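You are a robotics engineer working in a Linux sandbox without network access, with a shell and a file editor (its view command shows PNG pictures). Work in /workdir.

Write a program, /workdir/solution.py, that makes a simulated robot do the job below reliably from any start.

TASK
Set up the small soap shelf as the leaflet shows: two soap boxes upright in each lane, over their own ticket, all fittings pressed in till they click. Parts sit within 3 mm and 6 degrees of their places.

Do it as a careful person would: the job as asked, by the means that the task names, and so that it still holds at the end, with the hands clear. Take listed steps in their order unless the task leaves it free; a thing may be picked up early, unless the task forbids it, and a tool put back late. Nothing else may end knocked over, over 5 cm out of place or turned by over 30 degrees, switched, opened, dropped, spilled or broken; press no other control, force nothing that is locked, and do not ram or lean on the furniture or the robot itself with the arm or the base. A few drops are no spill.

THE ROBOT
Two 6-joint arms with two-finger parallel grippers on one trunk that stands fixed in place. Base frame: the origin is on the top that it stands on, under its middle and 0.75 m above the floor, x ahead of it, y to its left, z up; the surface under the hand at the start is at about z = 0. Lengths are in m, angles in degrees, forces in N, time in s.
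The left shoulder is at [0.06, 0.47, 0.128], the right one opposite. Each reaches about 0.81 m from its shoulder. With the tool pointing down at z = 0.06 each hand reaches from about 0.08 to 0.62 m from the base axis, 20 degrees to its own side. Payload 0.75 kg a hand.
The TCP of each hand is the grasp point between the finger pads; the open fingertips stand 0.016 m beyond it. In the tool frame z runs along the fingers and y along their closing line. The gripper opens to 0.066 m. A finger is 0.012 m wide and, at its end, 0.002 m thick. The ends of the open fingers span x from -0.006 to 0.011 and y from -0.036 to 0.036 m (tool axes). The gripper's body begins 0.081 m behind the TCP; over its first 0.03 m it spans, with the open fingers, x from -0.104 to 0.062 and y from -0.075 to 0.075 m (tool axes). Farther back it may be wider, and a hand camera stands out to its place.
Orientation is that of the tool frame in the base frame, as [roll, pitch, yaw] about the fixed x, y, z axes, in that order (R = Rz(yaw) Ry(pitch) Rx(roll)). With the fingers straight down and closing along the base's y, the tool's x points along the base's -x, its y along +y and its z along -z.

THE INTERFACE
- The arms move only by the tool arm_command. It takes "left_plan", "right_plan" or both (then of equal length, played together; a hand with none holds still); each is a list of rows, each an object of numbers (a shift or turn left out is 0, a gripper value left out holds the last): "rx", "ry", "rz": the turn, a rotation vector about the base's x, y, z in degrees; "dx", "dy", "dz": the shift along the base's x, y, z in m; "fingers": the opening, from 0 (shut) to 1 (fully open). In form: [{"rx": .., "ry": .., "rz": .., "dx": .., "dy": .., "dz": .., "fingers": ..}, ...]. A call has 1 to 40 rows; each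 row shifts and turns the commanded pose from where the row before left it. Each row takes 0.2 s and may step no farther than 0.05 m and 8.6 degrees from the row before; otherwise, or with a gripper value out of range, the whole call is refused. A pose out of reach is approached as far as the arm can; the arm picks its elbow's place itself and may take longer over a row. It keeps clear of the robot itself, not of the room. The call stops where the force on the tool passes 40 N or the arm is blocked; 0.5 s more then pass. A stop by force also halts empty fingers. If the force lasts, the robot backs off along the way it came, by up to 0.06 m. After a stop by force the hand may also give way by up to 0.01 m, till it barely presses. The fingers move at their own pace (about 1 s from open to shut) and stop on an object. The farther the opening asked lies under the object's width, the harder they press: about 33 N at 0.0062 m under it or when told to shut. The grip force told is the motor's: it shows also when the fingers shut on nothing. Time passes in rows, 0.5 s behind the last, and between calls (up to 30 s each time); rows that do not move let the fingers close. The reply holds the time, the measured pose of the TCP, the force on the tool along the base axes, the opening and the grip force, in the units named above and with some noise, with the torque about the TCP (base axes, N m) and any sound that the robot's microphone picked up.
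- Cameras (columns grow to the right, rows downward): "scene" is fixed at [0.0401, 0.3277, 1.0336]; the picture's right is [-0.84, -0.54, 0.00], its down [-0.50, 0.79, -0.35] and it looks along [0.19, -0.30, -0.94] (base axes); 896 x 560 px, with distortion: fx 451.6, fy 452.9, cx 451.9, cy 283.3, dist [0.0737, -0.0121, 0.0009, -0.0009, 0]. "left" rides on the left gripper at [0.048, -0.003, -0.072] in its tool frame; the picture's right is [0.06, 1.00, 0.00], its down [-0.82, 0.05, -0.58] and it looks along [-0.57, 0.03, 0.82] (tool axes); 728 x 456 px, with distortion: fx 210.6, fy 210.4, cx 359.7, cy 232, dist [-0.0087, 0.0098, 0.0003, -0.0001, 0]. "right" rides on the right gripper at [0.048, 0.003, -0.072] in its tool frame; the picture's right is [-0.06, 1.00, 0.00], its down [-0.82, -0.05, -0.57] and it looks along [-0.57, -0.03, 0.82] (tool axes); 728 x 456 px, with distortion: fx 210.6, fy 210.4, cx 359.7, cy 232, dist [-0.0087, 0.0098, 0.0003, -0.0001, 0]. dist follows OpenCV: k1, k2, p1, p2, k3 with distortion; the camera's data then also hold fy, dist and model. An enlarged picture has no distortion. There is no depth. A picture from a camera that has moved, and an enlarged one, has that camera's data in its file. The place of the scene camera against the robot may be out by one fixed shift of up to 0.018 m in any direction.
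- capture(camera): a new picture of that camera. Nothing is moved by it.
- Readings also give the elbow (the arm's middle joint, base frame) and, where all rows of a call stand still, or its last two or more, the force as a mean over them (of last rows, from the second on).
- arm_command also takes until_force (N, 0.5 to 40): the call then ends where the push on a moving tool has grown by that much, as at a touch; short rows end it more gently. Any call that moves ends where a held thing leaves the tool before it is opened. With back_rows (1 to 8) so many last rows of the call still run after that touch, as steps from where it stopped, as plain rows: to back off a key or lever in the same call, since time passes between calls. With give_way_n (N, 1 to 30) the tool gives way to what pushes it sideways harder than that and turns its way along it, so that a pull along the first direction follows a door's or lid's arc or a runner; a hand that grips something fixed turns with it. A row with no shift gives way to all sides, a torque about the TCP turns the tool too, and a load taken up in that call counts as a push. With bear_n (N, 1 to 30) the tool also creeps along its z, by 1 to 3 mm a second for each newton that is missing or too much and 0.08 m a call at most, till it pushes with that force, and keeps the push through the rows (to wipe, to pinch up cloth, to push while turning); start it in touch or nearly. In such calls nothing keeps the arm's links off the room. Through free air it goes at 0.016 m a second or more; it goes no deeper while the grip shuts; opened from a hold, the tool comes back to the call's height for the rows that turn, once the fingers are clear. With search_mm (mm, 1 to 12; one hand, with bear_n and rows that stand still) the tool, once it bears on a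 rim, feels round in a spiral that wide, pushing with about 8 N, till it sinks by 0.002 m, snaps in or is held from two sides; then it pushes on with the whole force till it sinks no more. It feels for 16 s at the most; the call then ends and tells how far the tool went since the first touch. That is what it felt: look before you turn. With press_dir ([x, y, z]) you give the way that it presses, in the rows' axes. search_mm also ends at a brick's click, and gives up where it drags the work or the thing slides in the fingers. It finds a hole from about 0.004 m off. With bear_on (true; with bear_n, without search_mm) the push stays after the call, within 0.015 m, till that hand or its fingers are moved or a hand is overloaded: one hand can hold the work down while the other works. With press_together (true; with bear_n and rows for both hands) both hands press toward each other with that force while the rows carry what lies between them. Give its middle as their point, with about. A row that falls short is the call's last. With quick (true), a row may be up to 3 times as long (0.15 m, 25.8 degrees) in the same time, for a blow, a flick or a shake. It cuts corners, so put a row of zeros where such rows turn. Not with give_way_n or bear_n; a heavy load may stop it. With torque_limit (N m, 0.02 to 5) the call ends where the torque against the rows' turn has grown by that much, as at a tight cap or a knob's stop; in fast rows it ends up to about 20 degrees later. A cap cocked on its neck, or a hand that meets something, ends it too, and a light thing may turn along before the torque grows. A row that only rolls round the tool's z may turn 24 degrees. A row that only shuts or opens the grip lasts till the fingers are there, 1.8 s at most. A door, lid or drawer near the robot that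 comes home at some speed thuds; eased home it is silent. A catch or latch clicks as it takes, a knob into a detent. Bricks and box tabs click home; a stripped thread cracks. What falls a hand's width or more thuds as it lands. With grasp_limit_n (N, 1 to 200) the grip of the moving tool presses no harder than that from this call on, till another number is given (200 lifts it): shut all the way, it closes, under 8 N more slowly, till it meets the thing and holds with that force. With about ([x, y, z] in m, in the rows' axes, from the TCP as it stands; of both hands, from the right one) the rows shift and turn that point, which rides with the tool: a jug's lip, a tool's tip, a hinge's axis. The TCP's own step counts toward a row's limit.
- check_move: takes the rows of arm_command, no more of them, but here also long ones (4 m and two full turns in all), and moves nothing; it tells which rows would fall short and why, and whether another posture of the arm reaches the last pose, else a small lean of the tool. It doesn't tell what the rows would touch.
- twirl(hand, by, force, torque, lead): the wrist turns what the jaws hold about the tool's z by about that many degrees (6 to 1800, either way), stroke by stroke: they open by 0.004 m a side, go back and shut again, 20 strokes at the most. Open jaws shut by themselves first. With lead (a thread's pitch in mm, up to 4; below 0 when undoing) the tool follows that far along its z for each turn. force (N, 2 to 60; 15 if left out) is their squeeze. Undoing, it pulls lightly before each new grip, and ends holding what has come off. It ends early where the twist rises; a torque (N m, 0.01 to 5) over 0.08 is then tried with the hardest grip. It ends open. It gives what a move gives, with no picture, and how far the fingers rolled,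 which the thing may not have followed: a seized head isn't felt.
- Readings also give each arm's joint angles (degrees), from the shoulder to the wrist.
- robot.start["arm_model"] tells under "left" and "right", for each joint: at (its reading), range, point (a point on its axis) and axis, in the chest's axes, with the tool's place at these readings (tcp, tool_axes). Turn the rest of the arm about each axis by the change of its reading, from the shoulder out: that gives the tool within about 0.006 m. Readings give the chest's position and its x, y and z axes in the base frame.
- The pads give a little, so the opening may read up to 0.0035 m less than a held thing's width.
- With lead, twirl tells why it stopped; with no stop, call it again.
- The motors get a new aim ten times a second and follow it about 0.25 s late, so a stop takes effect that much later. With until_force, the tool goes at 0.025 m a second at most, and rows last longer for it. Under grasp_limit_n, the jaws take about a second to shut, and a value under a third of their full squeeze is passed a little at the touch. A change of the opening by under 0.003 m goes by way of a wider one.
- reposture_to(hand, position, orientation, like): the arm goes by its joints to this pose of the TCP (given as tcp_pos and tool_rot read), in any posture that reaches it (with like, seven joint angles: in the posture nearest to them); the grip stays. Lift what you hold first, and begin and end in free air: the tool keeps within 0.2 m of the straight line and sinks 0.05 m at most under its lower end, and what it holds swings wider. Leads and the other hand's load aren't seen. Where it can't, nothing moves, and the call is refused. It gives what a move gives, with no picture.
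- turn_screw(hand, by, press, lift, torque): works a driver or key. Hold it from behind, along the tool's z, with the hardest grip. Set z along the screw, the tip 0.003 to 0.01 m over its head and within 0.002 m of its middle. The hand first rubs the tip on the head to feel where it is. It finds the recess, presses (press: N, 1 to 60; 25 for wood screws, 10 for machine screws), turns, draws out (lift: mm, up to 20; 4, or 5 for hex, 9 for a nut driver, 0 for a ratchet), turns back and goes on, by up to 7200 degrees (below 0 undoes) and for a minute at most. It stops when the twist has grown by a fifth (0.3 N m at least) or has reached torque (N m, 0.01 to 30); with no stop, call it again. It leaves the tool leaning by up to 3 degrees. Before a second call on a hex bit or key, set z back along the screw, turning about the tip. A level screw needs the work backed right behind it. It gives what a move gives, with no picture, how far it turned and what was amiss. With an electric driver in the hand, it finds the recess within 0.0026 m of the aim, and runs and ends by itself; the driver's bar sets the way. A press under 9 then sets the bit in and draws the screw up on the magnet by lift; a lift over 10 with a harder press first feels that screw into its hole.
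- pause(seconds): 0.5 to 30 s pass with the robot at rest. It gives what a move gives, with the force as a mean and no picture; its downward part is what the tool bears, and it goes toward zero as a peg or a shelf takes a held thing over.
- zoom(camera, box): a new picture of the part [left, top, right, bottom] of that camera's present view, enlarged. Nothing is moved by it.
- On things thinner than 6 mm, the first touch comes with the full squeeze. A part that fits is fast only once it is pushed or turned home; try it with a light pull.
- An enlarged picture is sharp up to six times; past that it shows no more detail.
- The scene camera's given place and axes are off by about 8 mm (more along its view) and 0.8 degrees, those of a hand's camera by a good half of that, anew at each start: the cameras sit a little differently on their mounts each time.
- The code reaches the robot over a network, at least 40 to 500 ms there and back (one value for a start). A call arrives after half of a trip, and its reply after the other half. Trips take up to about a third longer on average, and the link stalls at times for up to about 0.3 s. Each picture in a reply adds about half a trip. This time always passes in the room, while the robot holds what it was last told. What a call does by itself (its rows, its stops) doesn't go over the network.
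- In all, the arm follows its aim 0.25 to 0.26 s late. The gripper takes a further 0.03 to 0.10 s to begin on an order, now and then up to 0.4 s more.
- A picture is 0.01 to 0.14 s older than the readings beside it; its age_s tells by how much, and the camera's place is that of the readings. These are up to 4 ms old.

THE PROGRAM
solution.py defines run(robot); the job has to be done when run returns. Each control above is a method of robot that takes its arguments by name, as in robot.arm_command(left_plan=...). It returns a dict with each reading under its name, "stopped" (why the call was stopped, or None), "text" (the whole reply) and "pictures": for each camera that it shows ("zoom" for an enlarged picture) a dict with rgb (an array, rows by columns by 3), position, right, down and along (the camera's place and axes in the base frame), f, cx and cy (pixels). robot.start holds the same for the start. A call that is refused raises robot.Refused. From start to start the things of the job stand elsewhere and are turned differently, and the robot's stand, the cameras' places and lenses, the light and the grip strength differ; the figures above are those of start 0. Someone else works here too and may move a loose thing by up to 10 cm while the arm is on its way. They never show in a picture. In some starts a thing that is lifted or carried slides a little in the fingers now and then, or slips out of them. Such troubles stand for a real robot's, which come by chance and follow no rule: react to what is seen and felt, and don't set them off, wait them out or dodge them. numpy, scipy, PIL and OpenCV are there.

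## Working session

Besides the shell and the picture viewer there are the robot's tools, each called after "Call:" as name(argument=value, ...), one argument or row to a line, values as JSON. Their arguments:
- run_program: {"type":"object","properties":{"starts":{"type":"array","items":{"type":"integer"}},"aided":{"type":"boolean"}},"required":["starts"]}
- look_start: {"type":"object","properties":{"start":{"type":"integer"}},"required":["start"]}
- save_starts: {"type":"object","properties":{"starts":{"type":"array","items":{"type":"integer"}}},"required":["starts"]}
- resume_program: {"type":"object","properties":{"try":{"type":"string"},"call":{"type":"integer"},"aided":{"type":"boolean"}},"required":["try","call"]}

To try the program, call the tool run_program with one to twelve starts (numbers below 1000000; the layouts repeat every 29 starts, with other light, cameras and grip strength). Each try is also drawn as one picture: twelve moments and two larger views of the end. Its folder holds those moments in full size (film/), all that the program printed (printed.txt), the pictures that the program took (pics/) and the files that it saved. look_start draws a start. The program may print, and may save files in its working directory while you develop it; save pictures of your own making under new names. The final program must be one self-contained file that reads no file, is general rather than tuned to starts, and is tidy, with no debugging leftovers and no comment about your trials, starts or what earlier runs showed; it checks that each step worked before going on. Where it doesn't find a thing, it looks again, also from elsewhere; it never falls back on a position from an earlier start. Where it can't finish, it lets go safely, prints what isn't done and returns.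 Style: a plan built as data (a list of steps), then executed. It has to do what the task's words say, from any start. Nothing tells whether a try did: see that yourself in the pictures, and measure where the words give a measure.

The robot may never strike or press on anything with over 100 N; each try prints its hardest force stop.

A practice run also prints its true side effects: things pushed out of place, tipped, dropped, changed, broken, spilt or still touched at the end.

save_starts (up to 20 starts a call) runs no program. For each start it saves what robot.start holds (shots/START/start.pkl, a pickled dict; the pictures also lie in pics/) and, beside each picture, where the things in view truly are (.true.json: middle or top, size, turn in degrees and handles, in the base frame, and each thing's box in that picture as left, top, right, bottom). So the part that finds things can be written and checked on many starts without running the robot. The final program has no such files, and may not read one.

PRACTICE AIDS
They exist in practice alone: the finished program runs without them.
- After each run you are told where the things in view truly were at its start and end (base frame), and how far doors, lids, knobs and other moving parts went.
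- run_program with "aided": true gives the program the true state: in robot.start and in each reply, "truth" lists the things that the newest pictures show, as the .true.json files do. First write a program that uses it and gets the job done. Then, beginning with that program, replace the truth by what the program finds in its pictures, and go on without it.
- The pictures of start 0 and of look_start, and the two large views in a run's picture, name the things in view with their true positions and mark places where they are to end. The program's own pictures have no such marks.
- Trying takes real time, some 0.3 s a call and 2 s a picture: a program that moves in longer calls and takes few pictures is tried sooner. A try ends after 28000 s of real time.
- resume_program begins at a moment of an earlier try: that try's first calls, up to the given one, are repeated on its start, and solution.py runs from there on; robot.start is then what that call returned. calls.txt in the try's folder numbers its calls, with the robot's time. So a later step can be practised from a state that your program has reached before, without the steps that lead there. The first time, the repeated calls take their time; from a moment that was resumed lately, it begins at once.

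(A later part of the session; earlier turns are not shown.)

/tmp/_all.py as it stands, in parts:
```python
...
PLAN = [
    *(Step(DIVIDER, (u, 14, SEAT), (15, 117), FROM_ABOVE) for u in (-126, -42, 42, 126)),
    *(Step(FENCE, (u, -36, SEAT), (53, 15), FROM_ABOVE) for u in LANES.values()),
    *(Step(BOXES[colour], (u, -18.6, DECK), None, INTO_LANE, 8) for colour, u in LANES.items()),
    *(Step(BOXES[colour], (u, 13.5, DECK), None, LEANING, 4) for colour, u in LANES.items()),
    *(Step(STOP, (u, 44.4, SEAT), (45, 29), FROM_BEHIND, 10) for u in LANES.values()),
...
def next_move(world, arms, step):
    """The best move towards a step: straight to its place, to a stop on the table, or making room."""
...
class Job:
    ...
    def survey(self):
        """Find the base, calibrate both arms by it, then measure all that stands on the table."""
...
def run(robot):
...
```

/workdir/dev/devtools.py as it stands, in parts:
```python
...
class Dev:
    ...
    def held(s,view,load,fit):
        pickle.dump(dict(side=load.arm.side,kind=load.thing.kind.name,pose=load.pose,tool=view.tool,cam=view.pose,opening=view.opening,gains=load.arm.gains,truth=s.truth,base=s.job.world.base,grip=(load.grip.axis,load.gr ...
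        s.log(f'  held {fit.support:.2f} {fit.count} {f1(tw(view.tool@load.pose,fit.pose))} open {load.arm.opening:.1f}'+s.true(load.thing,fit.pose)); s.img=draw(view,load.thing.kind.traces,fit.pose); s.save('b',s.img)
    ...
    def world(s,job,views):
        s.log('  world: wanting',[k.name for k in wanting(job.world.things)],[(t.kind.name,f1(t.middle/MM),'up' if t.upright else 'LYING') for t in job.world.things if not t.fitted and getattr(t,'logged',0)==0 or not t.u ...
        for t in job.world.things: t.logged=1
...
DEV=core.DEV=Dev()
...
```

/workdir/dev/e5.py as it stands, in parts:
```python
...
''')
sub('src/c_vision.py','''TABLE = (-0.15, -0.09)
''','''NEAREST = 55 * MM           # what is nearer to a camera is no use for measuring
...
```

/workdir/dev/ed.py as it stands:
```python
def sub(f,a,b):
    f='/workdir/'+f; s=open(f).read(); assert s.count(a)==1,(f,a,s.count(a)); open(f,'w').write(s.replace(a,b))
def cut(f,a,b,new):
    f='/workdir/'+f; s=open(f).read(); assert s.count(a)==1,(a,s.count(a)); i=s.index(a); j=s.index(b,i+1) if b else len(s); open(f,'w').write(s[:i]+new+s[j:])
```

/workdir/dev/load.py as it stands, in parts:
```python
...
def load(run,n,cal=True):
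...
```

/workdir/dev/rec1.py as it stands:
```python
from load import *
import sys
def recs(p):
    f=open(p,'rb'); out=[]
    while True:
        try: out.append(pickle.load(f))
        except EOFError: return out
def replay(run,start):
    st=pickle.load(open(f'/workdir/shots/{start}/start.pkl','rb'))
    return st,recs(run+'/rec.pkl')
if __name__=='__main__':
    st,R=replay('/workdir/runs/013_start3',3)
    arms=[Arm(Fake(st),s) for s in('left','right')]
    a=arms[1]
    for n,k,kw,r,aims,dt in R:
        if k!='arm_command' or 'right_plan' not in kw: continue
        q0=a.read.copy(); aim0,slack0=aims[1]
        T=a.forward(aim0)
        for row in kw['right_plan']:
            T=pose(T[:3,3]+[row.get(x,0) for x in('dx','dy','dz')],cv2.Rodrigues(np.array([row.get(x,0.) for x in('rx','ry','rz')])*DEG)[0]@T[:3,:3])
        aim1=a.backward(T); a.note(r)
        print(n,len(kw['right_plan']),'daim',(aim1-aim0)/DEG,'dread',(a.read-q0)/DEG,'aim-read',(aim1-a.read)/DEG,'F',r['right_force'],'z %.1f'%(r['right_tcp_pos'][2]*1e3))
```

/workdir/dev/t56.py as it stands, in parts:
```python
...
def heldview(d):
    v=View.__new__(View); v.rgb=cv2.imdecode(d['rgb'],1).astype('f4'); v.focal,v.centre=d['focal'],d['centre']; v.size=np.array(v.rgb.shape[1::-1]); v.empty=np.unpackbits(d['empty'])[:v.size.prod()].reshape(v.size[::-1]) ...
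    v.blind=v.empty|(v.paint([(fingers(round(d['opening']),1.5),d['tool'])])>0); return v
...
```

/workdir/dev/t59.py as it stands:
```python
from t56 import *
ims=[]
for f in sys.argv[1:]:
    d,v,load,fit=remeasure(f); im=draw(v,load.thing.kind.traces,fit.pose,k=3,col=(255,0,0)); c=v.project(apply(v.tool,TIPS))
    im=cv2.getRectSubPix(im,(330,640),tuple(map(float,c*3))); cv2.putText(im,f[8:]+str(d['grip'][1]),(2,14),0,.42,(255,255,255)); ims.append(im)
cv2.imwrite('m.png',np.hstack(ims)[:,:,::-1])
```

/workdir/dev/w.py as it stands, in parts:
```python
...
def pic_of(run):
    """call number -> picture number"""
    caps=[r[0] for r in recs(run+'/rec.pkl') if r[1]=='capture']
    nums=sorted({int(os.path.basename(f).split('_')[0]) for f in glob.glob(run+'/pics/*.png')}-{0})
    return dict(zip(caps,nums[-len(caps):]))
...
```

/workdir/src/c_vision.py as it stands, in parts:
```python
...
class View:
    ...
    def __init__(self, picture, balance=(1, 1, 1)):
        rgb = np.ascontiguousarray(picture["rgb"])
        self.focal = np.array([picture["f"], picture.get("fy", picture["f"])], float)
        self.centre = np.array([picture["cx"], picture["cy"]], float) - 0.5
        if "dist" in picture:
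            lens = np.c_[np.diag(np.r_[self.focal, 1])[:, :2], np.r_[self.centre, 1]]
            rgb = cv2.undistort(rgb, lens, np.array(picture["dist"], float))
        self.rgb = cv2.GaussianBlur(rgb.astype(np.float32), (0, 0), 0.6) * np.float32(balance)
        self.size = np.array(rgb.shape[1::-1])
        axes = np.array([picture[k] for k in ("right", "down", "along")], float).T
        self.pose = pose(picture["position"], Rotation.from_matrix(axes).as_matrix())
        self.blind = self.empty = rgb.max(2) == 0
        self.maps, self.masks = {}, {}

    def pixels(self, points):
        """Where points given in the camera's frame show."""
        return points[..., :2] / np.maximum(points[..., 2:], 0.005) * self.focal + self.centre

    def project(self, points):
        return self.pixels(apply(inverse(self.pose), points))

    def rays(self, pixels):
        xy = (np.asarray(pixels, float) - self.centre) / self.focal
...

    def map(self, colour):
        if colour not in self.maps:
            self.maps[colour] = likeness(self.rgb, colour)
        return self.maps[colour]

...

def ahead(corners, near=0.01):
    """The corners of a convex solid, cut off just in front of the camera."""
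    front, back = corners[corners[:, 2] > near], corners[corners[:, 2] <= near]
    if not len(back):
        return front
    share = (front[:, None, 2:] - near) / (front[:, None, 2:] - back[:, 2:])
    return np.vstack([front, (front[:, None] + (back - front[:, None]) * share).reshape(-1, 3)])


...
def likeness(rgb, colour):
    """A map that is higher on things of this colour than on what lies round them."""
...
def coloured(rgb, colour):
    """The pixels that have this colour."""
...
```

```bash
cd /workdir/dev; cat t39.py | head -30; cat load.py core.py; cat > replay.py <<'EOF'
from w import *
import json,resource,sys
class Replay:
    Refused=Exception
    def __init__(s,run):
        n=int(run.split('start')[1]); s.start=pickle.load(open(f'/workdir/shots/{n%29}/start.pkl','rb')); s.run=os.path.abspath(run); s.recs=iter(recs(run+'/rec.pkl')); s.P=pic_of(run)
    def __getattr__(s,k):
        def call(**kw):
            n,name,_,r,*rest=next(s.recs); assert name==k,(n,name,k); r=dict(r,text='')
            if k=='capture':
                f=f"{s.run}/pics/{s.P[n]:03d}_{kw['camera']}"; d=json.load(open(f+'.json')); d['rgb']=cv2.imread(f+'.png')[:,:,::-1].copy(); r['pictures']={kw['camera']:d}
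            return r
        return call
def rss(): return resource.getrusage(resource.RUSAGE_SELF).ru_maxrss//1024
if __name__=='__main__':
    R=Replay(sys.argv[1]); os.chdir('/tmp'); print('base',rss()); job=Job(R); DEV.job=job; t=time.process_time(); job.survey(); print('survey',rss(),round(time.process_time()-t),len(job.world.things),len(job.world.clutter))
    print(np.round(sum(t.middle for t in job.world.things)*1000,2))
    for s in PLAN[::3]: next_move(job.world,job.arms,s)
    print('plan',rss())
EOF
python3 replay.py ../runs/032_start14
```

```text
from w import *
def views_of(run,job,sel):
    out=[]
    for f in sorted(glob.glob(run+'/pics/*.json')):
        b=os.path.basename(f)
        if 'scene' in b or 'true' in b or not sel(int(b[:3])): continue
        a=job.arms['right' in b]; v=View(pic(f[:-5]),a.gains); v.read=a.backward(v.pose@inverse(a.given_mount)); v.arm=a; v.opening=66; v.name=b; a.locate(v); out.append(v)
    return out
def face(v,p,side):
    x,z=np.meshgrid(np.arange(-42,42,.5)*-side,np.arange(56,-4,-.5)); pts=np.stack([x,x*0+15*side,z],-1)*MM
    return sample(v.rgb,v.project(apply(p,pts)))
if __name__=='__main__':
    run='/workdir/runs/019_start16'; job=state('../runs/019_start16/state81.pkl',16); V=views_of(run,job,lambda n:0<n<105); rows=[]
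    print([v.name for v in V][-3:])
    for t in job.world.things:
        if 'box' in t.kind.name:
            c=[]
            for v in V:
                e=apply(inverse(t.pose),v.pose[:3,3])-(0,0,.026); d=np.linalg.norm(e)
                if v.sees(v.project(t.middle)): c.append((abs(e[1])/d**3,v,np.sign(e[1])))
            c.sort(key=lambda c:-c[0]); rows.append(np.hstack([face(v,t.pose,s) for _,v,s in c[:8]]))
    cv2.imwrite('m.png',np.clip(np.vstack(rows)*1.3,0,255).astype('u1')[:,:,::-1])
from core import *
import json,os
from PIL import Image
class Fake:
    def __init__(s,start): s.start=start
def pic(path):
    d=json.load(open(path+'.json')); d['rgb']=np.array(Image.open(path+'.png').convert('RGB')); return d
def load(run,n,cal=True):
    st=pickle.load(open(f'/workdir/shots/{n}/start.pkl','rb'))
    arms=[Arm(Fake(st),s) for s in('left','right')]
    base=None
    if cal:
        base,c=pickle.load(open(run+'/cal.pkl','rb'))[:2]
        for a,cc in zip(arms,c): a.offsets,a.mount,a.gains=cc
    views=[]
    for f in sorted(glob.glob(run+'/pics/*.json')):
        b=os.path.basename(f)[:-5]
        if b.startswith('000') or 'scene' in b or 'true' in b: continue
        a=arms[0] if 'left' in b else arms[1]
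        v=View(pic(f[:-5]),a.gains if a.gains is not None else (1,1,1)); v.read=a.backward(v.pose@inverse(a.given_mount)); v.arm=a; v.opening=66; v.name=b; a.locate(v); views.append(v)
    return arms,base,views
def truth(n):
    out={}
    for c in('scene','left','right'):
        d=json.load(open(f'/workdir/shots/{n}/pics/000_{c}.true.json'))
        for t in d['things']: out[(t['name'],tuple(t['centre']))]=t
    return list(out.values())
import glob,pickle,sys
_src=''.join(open(f).read()+'\n\n' for f in sorted(glob.glob('/workdir/src/[a-z]_*.py')))
open('/tmp/_all.py','w').write(_src)
exec(compile(_src,'/tmp/_all.py','exec'))
np.set_printoptions(precision=2,suppress=True,linewidth=200)
def draw(view,traces,placed,hiders=(),img=None,col=(255,255,0),k=2,gain=1.3):
    if img is None:
        img=np.clip(view.rgb*gain,0,255).astype('u1'); img[view.blind]=img[view.blind]//2+np.uint8([40,0,0]); img=cv2.resize(img,None,fx=k,fy=k,interpolation=cv2.INTER_CUBIC)
    p,o,c=outline_in(view,traces,placed,hiders)
    for u in view.project(apply(placed,p)):
        cv2.circle(img,tuple(np.int32(((u+.5)*k-.5)*16)),14,col,-1,cv2.LINE_AA,4)
    return img
base 127
survey 716 44 20 52941
[7436.61 1045.22  470.59]
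plan 716
```

```bash
cd /workdir/dev; cat > e6.py <<'EOF'
from ed import *
sub('src/c_vision.py','''        self.rgb = cv2.GaussianBlur(rgb.astype(np.float32), (0, 0), 0.6) * np.float32(balance)
''','''        self.raw, self.balance = rgb, np.float32(balance)
''')
sub('src/c_vision.py','''        self.blind = self.empty = rgb.max(2) == 0
        self.maps, self.masks = {}, {}
''','''        self.blind = self.empty

    @property
    def empty(self):
        return ~self.raw.any(2)

    @property
    @functools.lru_cache(8)
    def rgb(self):
        return cv2.GaussianBlur(self.raw.astype(np.float32), (0, 0), 0.6) * self.balance
''')
cut('src/c_vision.py','''    def map(self, colour):''','''def ahead(''','''    @functools.lru_cache(16)
    def map(self, colour):
        return likeness(self.rgb, colour)

    @functools.lru_cache(200)
    def packed_mask(self, colour):
        return np.packbits(coloured(self.rgb, colour))

    def mask(self, colour):
        return np.unpackbits(self.packed_mask(colour), count=self.blind.size).reshape(self.blind.shape) > self.blind


''')
sub('dev/t56.py','''v.rgb=cv2.imdecode(d['rgb'],1).astype('f4');''','''v.raw=cv2.imdecode(d['rgb'],1); v.balance=np.float32([1,1,1]);''')
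sub('dev/t56.py',''' v.empty=np.unpackbits(d['empty'])[:v.size.prod()].reshape(v.size[::-1])>0; v.maps,v.masks={},{};''','')
sub('dev/devtools.py','''np.uint8(np.clip(view.rgb,0,255))''','''np.uint8(np.clip(view.raw*view.balance+.5,0,255))''')
EOF
python3 e6.py; python3 replay.py ../runs/032_start14
```

```text
base 127
survey 343 38 20 52941
[7436.61 1045.22  470.59]
plan 343
```

Call:
run_program(
  starts=[1,5,6,11,13,17,18,19],
  aided=true,
)

```text
start 1: the program ran to its end; ended at 238 s after 98 calls; force stops 0; side effects: none; picture: runs/034_start1/film.png
truly, at the start (base frame, m): slotted shelf base middle [0.374, 0.033, 0.011], turned -90.0 degrees; lavender soap box middle [0.125, 0.029, 0.026], turned -160.0 degrees; lavender soap box middle [0.139, -0.177, 0.026], turned -32.0 degrees; olive soap box middle [0.617, -0.261, 0.026], turned 94.0 degrees; olive soap box middle [0.205, -0.297, 0.026], turned -145.0 degrees; orange soap box middle [0.314, -0.264, 0.026], turned 45.0 degrees; orange soap box middle [0.452, -0.18, 0.026], turned -92.0 degrees; lane divider middle [0.222, 0.054, 0.023], turned 148.0 degrees; lane divider middle [0.387, 0.359, 0.023], turned -115.0 degrees; lane divider middle [0.323, 0.419, 0.023], turned 89.0 degrees; lane divider middle [0.276, 0.542, 0.023], turned 138.0 degrees; front fence middle [0.199, 0.271, 0.014], turned -12.0 degrees; back stop middle [0.645, 0.422, 0.028], turned 135.0 degrees; lavender price ticket middle [0.485, 0.312, 0.016], turned -144.0 degrees; front fence middle [0.371, 0.481, 0.014], turned -85.0 degrees; back stop middle [0.202, 0.372, 0.028], turned -120.0 degrees
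truly, at the end (base frame, m): slotted shelf base middle [0.374, 0.033, 0.011], turned -90.0 degrees; lavender soap box middle [0.125, 0.029, 0.026], turned -160.0 degrees; lavender soap box middle [0.139, -0.177, 0.026], turned -32.0 degrees; olive soap box middle [0.617, -0.261, 0.026], turned 94.0 degrees; olive soap box middle [0.205, -0.297, 0.026], turned -145.0 degrees; orange soap box middle [0.314, -0.264, 0.026], turned 45.0 degrees; orange soap box middle [0.452, -0.18, 0.026], turned -92.0 degrees; lane divider middle [0.222, 0.054, 0.023], turned 148.0 degrees; lane divider middle [0.387, 0.359, 0.023], turned -115.0 degrees; lane divider middle [0.323, 0.419, 0.023], turned 89.0 degrees; lane divider middle [0.276, 0.542, 0.023], turned 138.0 degrees; front fence middle [0.199, 0.271, 0.014], turned -12.0 degrees; back stop middle [0.645, 0.422, 0.028], turned 135.0 degrees; lavender price ticket middle [0.485, 0.312, 0.016], turned -144.0 degrees; front fence middle [0.371, 0.481, 0.014], turned -85.0 degrees; back stop middle [0.202, 0.372, 0.028], turned -120.0 degrees
1

start 5: the program ran to its end; ended at 220 s after 102 calls; force stops 0; side effects: none; picture: runs/034_start5/film.png
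truly, at the start (base frame, m): slotted shelf base middle [0.378, 0.05, 0.011], turned -90.0 degrees; lavender soap box middle [0.354, -0.292, 0.026], turned -106.0 degrees; lavender soap box middle [0.298, -0.379, 0.026], turned 170.0 degrees; olive soap box middle [0.273, -0.225, 0.026], turned -36.0 degrees; olive soap box middle [0.248, -0.118, 0.026], turned 86.0 degrees; orange soap box middle [0.512, -0.339, 0.026], turned 91.0 degrees; orange soap box middle [0.445, -0.283, 0.026], turned -86.0 degrees; lane divider middle [0.176, 0.13, 0.023], turned 56.0 degrees; lane divider middle [0.562, 0.396, 0.023], turned 0.0 degrees; lane divider middle [0.408, 0.349, 0.023], turned 135.0 degrees; lane divider middle [0.233, 0.479, 0.023], turned 148.0 degrees; front fence middle [0.445, 0.253, 0.014], turned -162.0 degrees; back stop middle [0.314, 0.439, 0.028], turned 2.0 degrees; lavender price ticket middle [0.507, 0.022, 0.016], turned -25.0 degrees; front fence middle [0.475, 0.546, 0.014], turned -161.0 degrees; back stop middle [0.494, 0.344, 0.028], turned -61.0 degrees
truly, at the end (base frame, m): slotted shelf base middle [0.378, 0.05, 0.011], turned -90.0 degrees; lavender soap box middle [0.354, -0.292, 0.026], turned -106.0 degrees; lavender soap box middle [0.298, -0.379, 0.026], turned 170.0 degrees; olive soap box middle [0.273, -0.225, 0.026], turned -36.0 degrees; olive soap box middle [0.248, -0.118, 0.026], turned 86.0 degrees; orange soap box middle [0.512, -0.339, 0.026], turned 91.0 degrees; orange soap box middle [0.445, -0.283, 0.026], turned -86.0 degrees; lane divider middle [0.176, 0.13, 0.023], turned 56.0 degrees; lane divider middle [0.562, 0.396, 0.023], turned 0.0 degrees; lane divider middle [0.408, 0.349, 0.023], turned 135.0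 degrees; lane divider middle [0.233, 0.479, 0.023], turned 148.0 degrees; front fence middle [0.445, 0.253, 0.014], turned -162.0 degrees; back stop middle [0.314, 0.439, 0.028], turned 2.0 degrees; lavender price ticket middle [0.507, 0.022, 0.016], turned -25.0 degrees; front fence middle [0.475, 0.546, 0.014], turned -161.0 degrees; back stop middle [0.494, 0.344, 0.028], turned -61.0 degrees
At the flag at 134, -65 mm on the base: the flag has slid in the fingers.
1

start 6: the program ran to its end; ended at 258 s after 103 calls; force stops 0; side effects: none; picture: runs/034_start6/film.png
truly, at the start (base frame, m): slotted shelf base middle [0.403, 0.045, 0.011], turned -90.0 degrees; lavender soap box middle [0.187, -0.335, 0.026], turned 91.0 degrees; lavender soap box middle [0.452, -0.197, 0.026], turned -66.0 degrees; olive soap box middle [0.183, -0.177, 0.026], turned 18.0 degrees; olive soap box middle [0.366, -0.204, 0.026], turned -116.0 degrees; orange soap box middle [0.461, -0.3, 0.026], turned 154.0 degrees; orange soap box middle [0.579, -0.247, 0.026], turned 4.0 degrees; lane divider middle [0.222, 0.234, 0.023], turned -89.0 degrees; lane divider middle [0.459, 0.253, 0.023], turned -80.0 degrees; lane divider middle [0.223, 0.169, 0.023], turned 70.0 degrees; lane divider middle [0.332, 0.46, 0.023], turned 95.0 degrees; front fence middle [0.166, 0.32, 0.014], turned 4.0 degrees; back stop middle [0.574, 0.499, 0.028], turned 88.0 degrees; lavender price ticket middle [0.339, 0.252, 0.016], turned -179.0 degrees; front fence middle [0.518, 0.515, 0.014], turned -98.0 degrees; back stop middle [0.618, 0.31, 0.028], turned -3.0 degrees
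truly, at the end (base frame, m): slotted shelf base middle [0.403, 0.045, 0.011], turned -90.0 degrees; lavender soap box middle [0.187, -0.335, 0.026], turned 91.0 degrees; lavender soap box middle [0.452, -0.197, 0.026], turned -66.0 degrees; olive soap box middle [0.183, -0.177, 0.026], turned 18.0 degrees; olive soap box middle [0.366, -0.204, 0.026], turned -116.0 degrees; orange soap box middle [0.461, -0.3, 0.026], turned 154.0 degrees; orange soap box middle [0.579, -0.247, 0.026], turned 4.0 degrees; lane divider middle [0.222, 0.234, 0.023], turned -89.0 degrees; lane divider middle [0.459, 0.253, 0.023], turned -80.0 degrees; lane divider middle [0.223, 0.169, 0.023], turned 70.0 degrees; lane divider middle [0.332, 0.46, 0.023], turned 95.0 degrees; front fence middle [0.166, 0.32, 0.014], turned 4.0 degrees; back stop middle [0.574, 0.499, 0.028], turned 88.0 degrees; lavender price ticket middle [0.339, 0.252, 0.016], turned -179.0 degrees; front fence middle [0.518, 0.515, 0.014], turned -98.0 degrees; back stop middle [0.618, 0.31, 0.028], turned -3.0 degrees
1

start 11: the program ran to its end; ended at 230 s after 100 calls; force stops 0; side effects: none; picture: runs/034_start11/film.png
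truly, at the start (base frame, m): slotted shelf base middle [0.378, 0.05, 0.011], turned -90.0 degrees; lavender soap box middle [0.506, -0.371, 0.026], turned 176.0 degrees; lavender soap box middle [0.294, -0.18, 0.026], turned 110.0 degrees; olive soap box middle [0.4, -0.285, 0.026], turned -80.0 degrees; olive soap box middle [0.499, -0.166, 0.026], turned 67.0 degrees; orange soap box middle [0.167, -0.2, 0.026], turned -106.0 degrees; orange soap box middle [0.204, -0.059, 0.026], turned -101.0 degrees; lane divider middle [0.229, 0.254, 0.023], turned -95.0 degrees; lane divider middle [0.329, 0.297, 0.023], turned -83.0 degrees; lane divider middle [0.272, 0.399, 0.023], turned -114.0 degrees; lane divider middle [0.209, 0.166, 0.023], turned 87.0 degrees; front fence middle [0.666, 0.497, 0.014], turned 56.0 degrees; back stop middle [0.334, 0.533, 0.028], turned -23.0 degrees; lavender price ticket middle [0.464, 0.263, 0.016], turned 44.0 degrees; front fence middle [0.453, 0.341, 0.014], turned 70.0 degrees; back stop middle [0.22, 0.475, 0.028], turned 44.0 degrees
truly, at the end (base frame, m): slotted shelf base middle [0.378, 0.05, 0.011], turned -90.0 degrees; lavender soap box middle [0.506, -0.371, 0.026], turned 176.0 degrees; lavender soap box middle [0.294, -0.18, 0.026], turned 110.0 degrees; olive soap box middle [0.4, -0.285, 0.026], turned -80.0 degrees; olive soap box middle [0.499, -0.166, 0.026], turned 67.0 degrees; orange soap box middle [0.167, -0.2, 0.026], turned -106.0 degrees; orange soap box middle [0.204, -0.059, 0.026], turned -101.0 degrees; lane divider middle [0.229, 0.254, 0.023], turned -95.0 degrees; lane divider middle [0.329, 0.297, 0.023], turned -83.0 degrees; lane divider middle [0.272, 0.399, 0.023], turned -114.0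 degrees; lane divider middle [0.209, 0.166, 0.023], turned 87.0 degrees; front fence middle [0.666, 0.497, 0.014], turned 56.0 degrees; back stop middle [0.334, 0.533, 0.028], turned -23.0 degrees; lavender price ticket middle [0.464, 0.263, 0.016], turned 44.0 degrees; front fence middle [0.453, 0.341, 0.014], turned 70.0 degrees; back stop middle [0.22, 0.475, 0.028], turned 44.0 degrees
1

start 13: the program ran to its end; ended at 230 s after 102 calls; force stops 0; side effects: none; picture: runs/034_start13/film.png
truly, at the start (base frame, m): slotted shelf base middle [0.364, 0.001, 0.011], turned -89.0 degrees; lavender soap box middle [0.291, -0.265, 0.026], turned 30.0 degrees; lavender soap box middle [0.455, -0.311, 0.026], turned 62.0 degrees; olive soap box middle [0.616, -0.308, 0.026], turned 85.0 degrees; olive soap box middle [0.405, -0.454, 0.026], turned 174.0 degrees; orange soap box middle [0.146, -0.117, 0.026], turned 5.0 degrees; orange soap box middle [0.44, -0.22, 0.026], turned -4.0 degrees; lane divider middle [0.339, 0.232, 0.023], turned -112.0 degrees; lane divider middle [0.27, 0.38, 0.023], turned -157.0 degrees; lane divider middle [0.176, 0.19, 0.023], turned -27.0 degrees; lane divider middle [0.369, 0.43, 0.023], turned 54.0 degrees; front fence middle [0.619, 0.415, 0.014], turned 61.0 degrees; back stop middle [0.441, 0.235, 0.028], turned -67.0 degrees; lavender price ticket middle [0.407, 0.314, 0.016], turned 98.0 degrees; front fence middle [0.517, 0.331, 0.014], turned 8.0 degrees; back stop middle [0.653, 0.273, 0.028], turned -69.0 degrees
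truly, at the end (base frame, m): slotted shelf base middle [0.364, 0.001, 0.011], turned -89.0 degrees; lavender soap box middle [0.291, -0.265, 0.026], turned 30.0 degrees; lavender soap box middle [0.455, -0.311, 0.026], turned 62.0 degrees; olive soap box middle [0.616, -0.308, 0.026], turned 85.0 degrees; olive soap box middle [0.405, -0.454, 0.026], turned 174.0 degrees; orange soap box middle [0.146, -0.117, 0.026], turned 5.0 degrees; orange soap box middle [0.44, -0.22, 0.026], turned -4.0 degrees; lane divider middle [0.339, 0.232, 0.023], turned -112.0 degrees; lane divider middle [0.27, 0.38, 0.023], turned -157.0 degrees; lane divider middle [0.176, 0.19, 0.023], turned -27.0 degrees; lane divider middle [0.369, 0.43, 0.023], turned 54.0 degrees; front fence middle [0.619, 0.415, 0.014], turned 61.0 degrees; back stop middle [0.441, 0.235, 0.028], turned -67.0 degrees; lavender price ticket middle [0.407, 0.314, 0.016], turned 98.0 degrees; front fence middle [0.517, 0.331, 0.014], turned 8.0 degrees; back stop middle [0.653, 0.273, 0.028], turned -69.0 degrees
1

start 17: the program ran to its end; ended at 233 s after 104 calls; force stops 0; side effects: none; picture: runs/034_start17/film.png
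truly, at the start (base frame, m): slotted shelf base middle [0.42, 0.043, 0.011], turned -90.0 degrees; lavender soap box middle [0.11, -0.226, 0.026], turned 133.0 degrees; lavender soap box middle [0.319, -0.163, 0.026], turned -169.0 degrees; olive soap box middle [0.467, -0.274, 0.026], turned 50.0 degrees; olive soap box middle [0.48, -0.167, 0.026], turned 38.0 degrees; orange soap box middle [0.262, -0.327, 0.026], turned -70.0 degrees; orange soap box middle [0.367, -0.238, 0.026], turned 138.0 degrees; lane divider middle [0.246, 0.223, 0.023], turned -34.0 degrees; lane divider middle [0.306, 0.319, 0.023], turned -86.0 degrees; lane divider middle [0.277, 0.358, 0.023], turned -84.0 degrees; lane divider middle [0.429, 0.399, 0.023], turned -88.0 degrees; front fence middle [0.389, 0.47, 0.014], turned -159.0 degrees; back stop middle [0.455, 0.342, 0.028], turned -177.0 degrees; lavender price ticket middle [0.39, 0.264, 0.016], turned -113.0 degrees; front fence middle [0.507, 0.542, 0.014], turned -34.0 degrees; back stop middle [0.662, 0.378, 0.028], turned 151.0 degrees
truly, at the end (base frame, m): slotted shelf base middle [0.42, 0.043, 0.011], turned -90.0 degrees; lavender soap box middle [0.11, -0.226, 0.026], turned 133.0 degrees; lavender soap box middle [0.319, -0.163, 0.026], turned -169.0 degrees; olive soap box middle [0.48, -0.167, 0.026], turned 38.0 degrees; orange soap box middle [0.262, -0.327, 0.026], turned -70.0 degrees; orange soap box middle [0.367, -0.238, 0.026], turned 138.0 degrees; lane divider middle [0.246, 0.223, 0.023], turned -34.0 degrees; lane divider middle [0.306, 0.319, 0.023], turned -86.0 degrees; lane divider middle [0.277, 0.358, 0.023], turned -84.0 degrees; lane divider middle [0.429, 0.399, 0.023], turned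 -88.0 degrees; front fence middle [0.389, 0.47, 0.014], turned -159.0 degrees; back stop middle [0.455, 0.342, 0.028], turned -177.0 degrees; lavender price ticket middle [0.39, 0.264, 0.016], turned -113.0 degrees; front fence middle [0.507, 0.542, 0.014], turned -34.0 degrees; back stop middle [0.662, 0.378, 0.028], turned 151.0 degrees; olive price ticket middle [0.244, -0.137, 0.016], turned 104.0 degrees
At the flag at 134, -65 mm on the base: the flag has met the rim of its slot.
1

start 18: the program ran to its end; ended at 234 s after 98 calls; force stops 0; side effects: none; picture: runs/034_start18/film.png
truly, at the start (base frame, m): slotted shelf base middle [0.328, 0.0, 0.011], turned -90.0 degrees; lavender soap box middle [0.043, -0.252, 0.026], turned -143.0 degrees; lavender soap box middle [0.153, 0.015, 0.026], turned -113.0 degrees; olive soap box middle [0.275, -0.227, 0.026], turned 3.0 degrees; olive soap box middle [0.165, -0.291, 0.026], turned -93.0 degrees; orange soap box middle [0.42, -0.372, 0.026], turned -4.0 degrees; orange soap box middle [0.572, -0.288, 0.026], turned -21.0 degrees; lane divider middle [0.14, 0.155, 0.023], turned 41.0 degrees; lane divider middle [0.236, 0.255, 0.023], turned -1.0 degrees; lane divider middle [0.536, 0.43, 0.023], turned -120.0 degrees; lane divider middle [0.344, 0.334, 0.023], turned -75.0 degrees; front fence middle [0.329, 0.217, 0.014], turned 52.0 degrees; back stop middle [0.611, 0.306, 0.028], turned -115.0 degrees; lavender price ticket middle [0.445, 0.138, 0.016], turned -84.0 degrees; front fence middle [0.541, 0.34, 0.014], turned -43.0 degrees; back stop middle [0.331, 0.403, 0.028], turned -122.0 degrees
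truly, at the end (base frame, m): slotted shelf base middle [0.328, 0.0, 0.011], turned -90.0 degrees; lavender soap box middle [0.043, -0.252, 0.026], turned -143.0 degrees; lavender soap box middle [0.153, 0.015, 0.026], turned -113.0 degrees; olive soap box middle [0.275, -0.227, 0.026], turned 3.0 degrees; olive soap box middle [0.165, -0.291, 0.026], turned -93.0 degrees; orange soap box middle [0.42, -0.372, 0.026], turned -4.0 degrees; orange soap box middle [0.572, -0.288, 0.026], turned -21.0 degrees; lane divider middle [0.14, 0.155, 0.023], turned 41.0 degrees; lane divider middle [0.236, 0.255, 0.023], turned -1.0 degrees; lane divider middle [0.536, 0.43, 0.023], turned -120.0 degrees; lane divider middle [0.344, 0.334, 0.023], turned -75.0 degrees; front fence middle [0.329, 0.217, 0.014], turned 52.0 degrees; back stop middle [0.611, 0.306, 0.028], turned -115.0 degrees; lavender price ticket middle [0.445, 0.138, 0.016], turned -84.0 degrees; front fence middle [0.541, 0.34, 0.014], turned -43.0 degrees; back stop middle [0.331, 0.403, 0.028], turned -122.0 degrees
1

start 19: the program ran to its end; ended at 227 s after 98 calls; force stops 0; side effects: none; picture: runs/034_start19/film.png
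truly, at the start (base frame, m): slotted shelf base middle [0.378, 0.0, 0.011], turned -90.0 degrees; lavender soap box middle [0.621, -0.317, 0.026], turned -83.0 degrees; lavender soap box middle [0.191, -0.118, 0.026], turned -17.0 degrees; olive soap box middle [0.386, -0.333, 0.026], turned -150.0 degrees; olive soap box middle [0.327, -0.22, 0.026], turned -168.0 degrees; orange soap box middle [0.204, -0.223, 0.026], turned -85.0 degrees; orange soap box middle [0.467, -0.228, 0.026], turned -117.0 degrees; lane divider middle [0.177, 0.13, 0.023], turned 14.0 degrees; lane divider middle [0.381, 0.259, 0.023], turned -170.0 degrees; lane divider middle [0.645, 0.358, 0.023], turned -24.0 degrees; lane divider middle [0.388, 0.397, 0.023], turned -177.0 degrees; front fence middle [0.513, 0.514, 0.014], turned 72.0 degrees; back stop middle [0.5, 0.285, 0.028], turned -163.0 degrees; lavender price ticket middle [0.176, -0.047, 0.016], turned 39.0 degrees; front fence middle [0.462, 0.369, 0.014], turned -153.0 degrees; back stop middle [0.239, 0.489, 0.028], turned 8.0 degrees
truly, at the end (base frame, m): slotted shelf base middle [0.378, 0.0, 0.011], turned -90.0 degrees; lavender soap box middle [0.621, -0.317, 0.026], turned -83.0 degrees; lavender soap box middle [0.191, -0.118, 0.026], turned -17.0 degrees; olive soap box middle [0.386, -0.333, 0.026], turned -150.0 degrees; olive soap box middle [0.327, -0.22, 0.026], turned -168.0 degrees; orange soap box middle [0.204, -0.223, 0.026], turned -85.0 degrees; orange soap box middle [0.467, -0.228, 0.026], turned -117.0 degrees; lane divider middle [0.177, 0.13, 0.023], turned 14.0 degrees; lane divider middle [0.381, 0.259, 0.023], turned -170.0 degrees; lane divider middle [0.645, 0.358, 0.023], turned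 -24.0 degrees; lane divider middle [0.388, 0.397, 0.023], turned -177.0 degrees; front fence middle [0.513, 0.514, 0.014], turned 72.0 degrees; back stop middle [0.5, 0.285, 0.028], turned -163.0 degrees; lavender price ticket middle [0.176, -0.047, 0.016], turned 39.0 degrees; front fence middle [0.462, 0.369, 0.014], turned -153.0 degrees; back stop middle [0.239, 0.489, 0.028], turned 8.0 degrees
1
```

```bash
cd /workdir; for d in runs/034_*; do echo $d; cat $d/log.txt | cut -c1-130 | awk '/seen/{s=1} /gripped/{s=0} !(s&&/ at \[/)'; done
```

```text
runs/034_start1
#1 call 81 t=174 the flag at 134, -65 mm on the base right final from [452.9 -285.1 51.9] tips (0, 0, 24) slant 5/5
  seen 0.99 141 [0.8 -0.2 -0.0 0.1 0.1 -0.5] | no truth
  gripped 5.0 of 6 F 29.9
  held 0.77 69 [1.4 -0.1 -0.4 -0.2 -1.3 -1.2] open 5.0 | no truth
  base 0.89 205 [-0.1 -1.0 0.1 -0.2 0.0 0.0]
    at [0.4 0.3 0.7] [-0.2 -0.1 -0.4] F [-1.2 1.6 1.8] 
    at [0.6 0.5 0.6] [-0.0 -0.1 0.0] F [-1.8 0.9 2.1] 
    at [-0.5 0.2 5.5] [0.1 0.2 -0.0] F [2.9 -0.3 18.4] 
    >> call 95 arm_command  : snap
    wiggle
    at [0.1 -0.5 0.4] [0.1 0.2 -0.1] F [-0.0 1.6 13.7] 
    at [0.1 -0.5 0.4] [0.1 0.2 -0.0] F [-0.6 1.6 12.8] 
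    at [0.0 -0.3 0.5] [0.2 0.3 -0.0] F [-2.2 1.5 -0.2] released
runs/034_start11
#1 call 81 t=165 the flag at 134, -65 mm on the base right final from [595.0 -229.5 51.9] tips (0, 0, 24) slant 5/5
  seen 0.93 135 [0.2 1.6 -0.1 0.0 0.4 -2.2] | no truth
  gripped 4.8 of 6 F 31.9
  held 0.75 65 [1.0 0.2 -0.3 0.2 -0.9 -0.8] open 4.8 | no truth
  base 0.92 203 [0.8 -0.7 -0.3 -0.2 -0.1 0.1]
    at [0.7 1.3 -1.7] [0.1 -0.2 -0.1] F [-1.4 0.6 2.0] 
    at [-0.6 0.4 -0.2] [-0.2 0.0 -0.0] F [5.4 -4.0 0.1] 
    at [-0.1 0.3 -0.1] [-0.0 0.1 0.2] F [-0.6 1.6 1.7] 
    >> call 97 arm_command  : snap
    at [0.3 -0.1 0.1] [-0.0 0.0 -0.1] F [-0.1 1.4 12.2] 
    at [0.4 -0.1 0.1] [0.1 0.2 -0.2] F [-3.0 2.5 14.7] 
    at [1.6 -0.8 -2.3] [0.1 0.1 -0.2] F [-4.5 2.9 0.6] released
runs/034_start13
#1 call 81 t=163 the flag at 134, -65 mm on the base right final from [502.6 -99.3 51.9] tips (0, 0, 24) slant 0/0
  seen 0.95 126 [-0.1 -0.3 -0.1 0.1 0.4 0.4] | no truth
  gripped 5.2 of 6 F 32.7
  held 0.64 58 [0.1 -0.0 -0.0 -0.7 0.1 -0.3] open 4.9 | no truth
  base 0.94 232 [0.1 -0.4 -0.2 -0.2 -0.0 0.0]
    at [-0.3 -1.3 -0.2] [-0.1 0.2 -0.1] F [-1.2 0.4 2.5] 
    at [-0.1 -1.0 0.5] [-0.0 -0.3 0.2] F [-1.6 0.9 1.8] 
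    at [-0.1 0.1 5.4] [0.1 -0.1 0.1] F [3.6 -3.8 13.5] 
    >> call 99 arm_command  : snap
    wiggle
    at [1.1 0.0 0.3] [-0.1 0.0 -0.5] F [2.1 -3.4 7.7] 
    at [1.1 0.0 0.3] [-0.1 0.0 -0.5] F [3.2 -3.3 7.9] 
    at [1.1 0.2 0.4] [-0.1 0.0 -0.5] F [1.0 -1.8 -1.0] released
runs/034_start17
#1 call 81 t=160 the flag at 134, -65 mm on the base right final from [580.2 -262.0 51.9] tips (0, 0, 24) slant 5/5
  seen 0.95 131 [0.9 0.5 -0.0 0.1 0.3 0.2] | no truth
  gripped 4.9 of 6 F 30.1
  held 0.56 55 [2.0 -0.5 -0.7 -1.0 -1.9 -0.4] open 4.9 | no truth
  base 0.96 231 [0.4 -0.1 0.3 -0.0 -0.0 -0.0]
    at [-0.4 0.0 -0.9] [-0.1 -0.3 0.2] F [-1.0 0.2 2.4] 
    at [-0.1 -0.3 -0.4] [-0.0 -0.3 0.2] F [-0.7 1.5 2.0] 
    at [-1.0 0.7 8.8] [0.7 0.7 -0.2] F [2.8 -0.9 18.2] 
  TROUBLE at call 94: the flag has met the rim of its slot; open 4.9 tips [358.2 -86.8 47.0]
  held 0.59 61 [0.3 -0.1 -0.3 -0.6 -0.3 -0.2] open 4.9 | no truth
  base 0.87 235 [0.6 -0.3 -0.0 -0.1 -0.0 -0.1]
    at [-0.8 0.6 0.4] [0.2 0.1 -0.1] F [-3.0 0.8 1.8] 
    at [-0.4 0.4 -0.3] [0.2 0.1 -0.1] F [-1.0 1.2 2.6] 
    >> call 101 arm_command  : snap
    at [-1.1 0.1 2.3] [0.1 0.2 0.0] F [2.0 -0.4 6.7] 
    at [-1.1 0.1 2.2] [0.1 0.2 0.0] F [1.9 -0.6 10.2] 
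    at [-1.4 -0.0 2.2] [-0.0 0.2 -0.0] F [-1.3 0.9 -0.2] released
runs/034_start18
#1 call 81 t=172 the flag at 134, -65 mm on the base right final from [430.8 -253.1 51.9] tips (0, 0, 24) slant 5/5
  seen 0.84 112 [0.7 0.3 -0.1 -0.1 0.4 0.3] | no truth
  gripped 4.7 of 6 F 32.9
  held 0.55 54 [0.9 -0.0 -0.2 -0.6 -0.8 -0.2] open 4.7 | no truth
  base 0.89 208 [0.2 0.1 0.1 0.0 -0.1 0.0]
    at [-1.3 0.9 -0.7] [-0.1 -0.0 0.4] F [-0.3 0.4 2.2] 
    at [-0.6 0.9 0.3] [-0.3 -0.4 0.1] F [3.1 -3.5 -1.0] 
    at [0.0 1.0 0.8] [0.1 0.0 -0.1] F [-0.7 1.6 2.0] 
    >> call 95 arm_command  : snap
    at [-0.4 0.3 0.5] [0.2 0.0 -0.1] F [0.8 -0.0 7.9] 
    at [-0.4 0.4 0.4] [0.2 0.0 -0.1] F [-1.0 1.2 13.6] 
    at [-0.3 1.0 0.1] [0.4 0.0 -0.1] F [-0.8 0.1 0.5] released
runs/034_start19
#1 call 81 t=164 the flag at 134, -65 mm on the base right final from [550.0 -375.9 51.9] tips (0, 0, 24) slant 0/0
  seen 0.88 117 [1.1 -0.5 -0.1 -0.3 0.5 -0.3] | no truth
  gripped 5.1 of 6 F 19.7
  held 0.59 56 [0.2 -0.0 0.1 -0.5 -0.0 -0.2] open 5.1 | no truth
  base 0.94 218 [0.7 0.3 -0.0 0.0 -0.1 -0.1]
    at [0.2 0.0 0.3] [-0.0 0.0 -0.1] F [-1.1 1.7 2.0] 
    at [-0.1 -0.2 -0.4] [-0.0 0.0 -0.1] F [-1.1 1.2 2.2] 
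    at [0.4 -0.1 0.6] [-0.0 0.0 -0.1] F [-0.9 0.7 2.3] 
    >> call 95 arm_command  : snap
    at [0.7 0.0 -1.3] [-0.0 -0.1 -0.1] F [-0.8 1.6 5.1] 
    at [0.7 0.0 -1.3] [-0.0 -0.1 -0.1] F [-0.7 1.8 3.2] 
    at [1.2 -0.4 -1.2] [-0.2 -0.1 0.0] F [-0.7 -0.3 -1.3] released
runs/034_start5
#1 call 81 t=157 the flag at 134, -65 mm on the base right final from [510.4 -247.1 51.9] tips (0, 0, 24) slant 5/5
  seen 0.97 143 [-0.5 0.1 -0.1 -0.2 0.3 0.2] | no truth
  gripped 4.8 of 6 F 33.5
  held 0.90 87 [-0.2 -0.0 -7.1 -0.4 -0.3 0.1] open 4.8 | no truth
  TROUBLE at call 91: the flag has slid in the fingers; open 4.8 tips [310.9 -82.2 88.7]
  held 0.93 89 [-0.3 0.1 0.6 0.1 0.4 -0.1] open 4.8 | no truth
  base 0.90 239 [0.1 -0.5 -0.5 -0.2 -0.1 0.1]
    at [0.3 1.0 -1.3] [-0.1 -0.2 -0.1] F [0.7 0.1 1.0] 
    at [1.1 0.6 0.8] [-0.1 -0.1 -0.2] F [-0.0 0.7 1.7] 
    at [-0.7 -0.1 1.1] [0.0 0.0 -0.0] F [-0.3 0.9 2.3] 
    at [-0.5 -1.1 -2.4] [0.3 -0.1 0.0] F [-1.6 1.9 2.7] 
    >> call 99 arm_command  : snap
    at [-0.9 -0.4 -4.0] [0.5 0.1 0.3] F [-7.6 5.3 8.9] 
    at [-0.8 -0.2 -4.1] [0.5 0.2 0.3] F [-3.7 2.5 14.2] 
    at [0.2 0.2 -4.7] [0.8 0.3 0.3] F [-1.6 1.7 0.8] released
runs/034_start6
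#1 call 81 t=186 the flag at 134, -65 mm on the base right final from [286.6 -269.4 51.9] tips (0, 0, 24) slant 5/5
  seen 0.98 123 [1.6 1.5 -0.1 -0.2 -0.4 0.3] | no truth
  gripped 4.8 of 6 F 33.1
  held 0.94 78 [0.1 0.4 0.2 -0.2 -0.1 0.3] open 4.8 | no truth
  base 0.85 207 [-1.5 -0.8 1.0 -0.1 0.3 -0.1]
    at [-0.6 -2.1 -0.1] [0.2 0.1 0.2] F [-1.3 0.9 1.8] 
    at [0.4 1.8 -0.2] [-0.0 0.0 -0.1] F [4.5 -3.5 -1.3] 
    at [-0.5 0.7 -0.2] [-0.0 0.0 0.0] F [2.2 -1.6 -0.3] 
    at [1.8 -1.4 -1.7] [-0.0 -0.1 -0.1] F [1.1 -1.0 -0.2] 
    at [0.4 -0.8 -0.4] [-0.1 -0.1 -0.1] F [3.6 -3.1 0.4] 
    at [-1.2 0.1 4.4] [0.2 0.2 0.1] F [1.1 -0.6 15.8] 
    at [-0.9 -0.2 4.1] [0.3 0.1 0.0] F [3.2 -2.3 16.3] 
    at [-0.6 -0.5 3.9] [0.3 0.1 0.1] F [-1.0 -1.2 20.1] 
    >> call 100 arm_command  : snap
    at [0.2 -1.3 -1.2] [0.1 -0.2 0.2] F [-5.6 2.1 20.8] 
    at [0.2 -1.3 -1.2] [0.2 -0.2 0.2] F [-1.6 -0.4 8.6] 
    at [0.3 -0.8 -1.1] [0.4 -0.3 0.2] F [1.6 -0.8 -0.6] released
```

```bash
cd /workdir/dev; sed -i 's/(330,640)/(330,800)/' t59.py; python3 t59.py ../runs/034_start1/held*.pkl $(ls ../runs/034_start17/held*.pkl | tail -1) ../runs/034_start18/held*.pkl ../runs/034_start19/held*.pkl ../runs/034_start6/held*.pkl
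```

```text
(no output)
```

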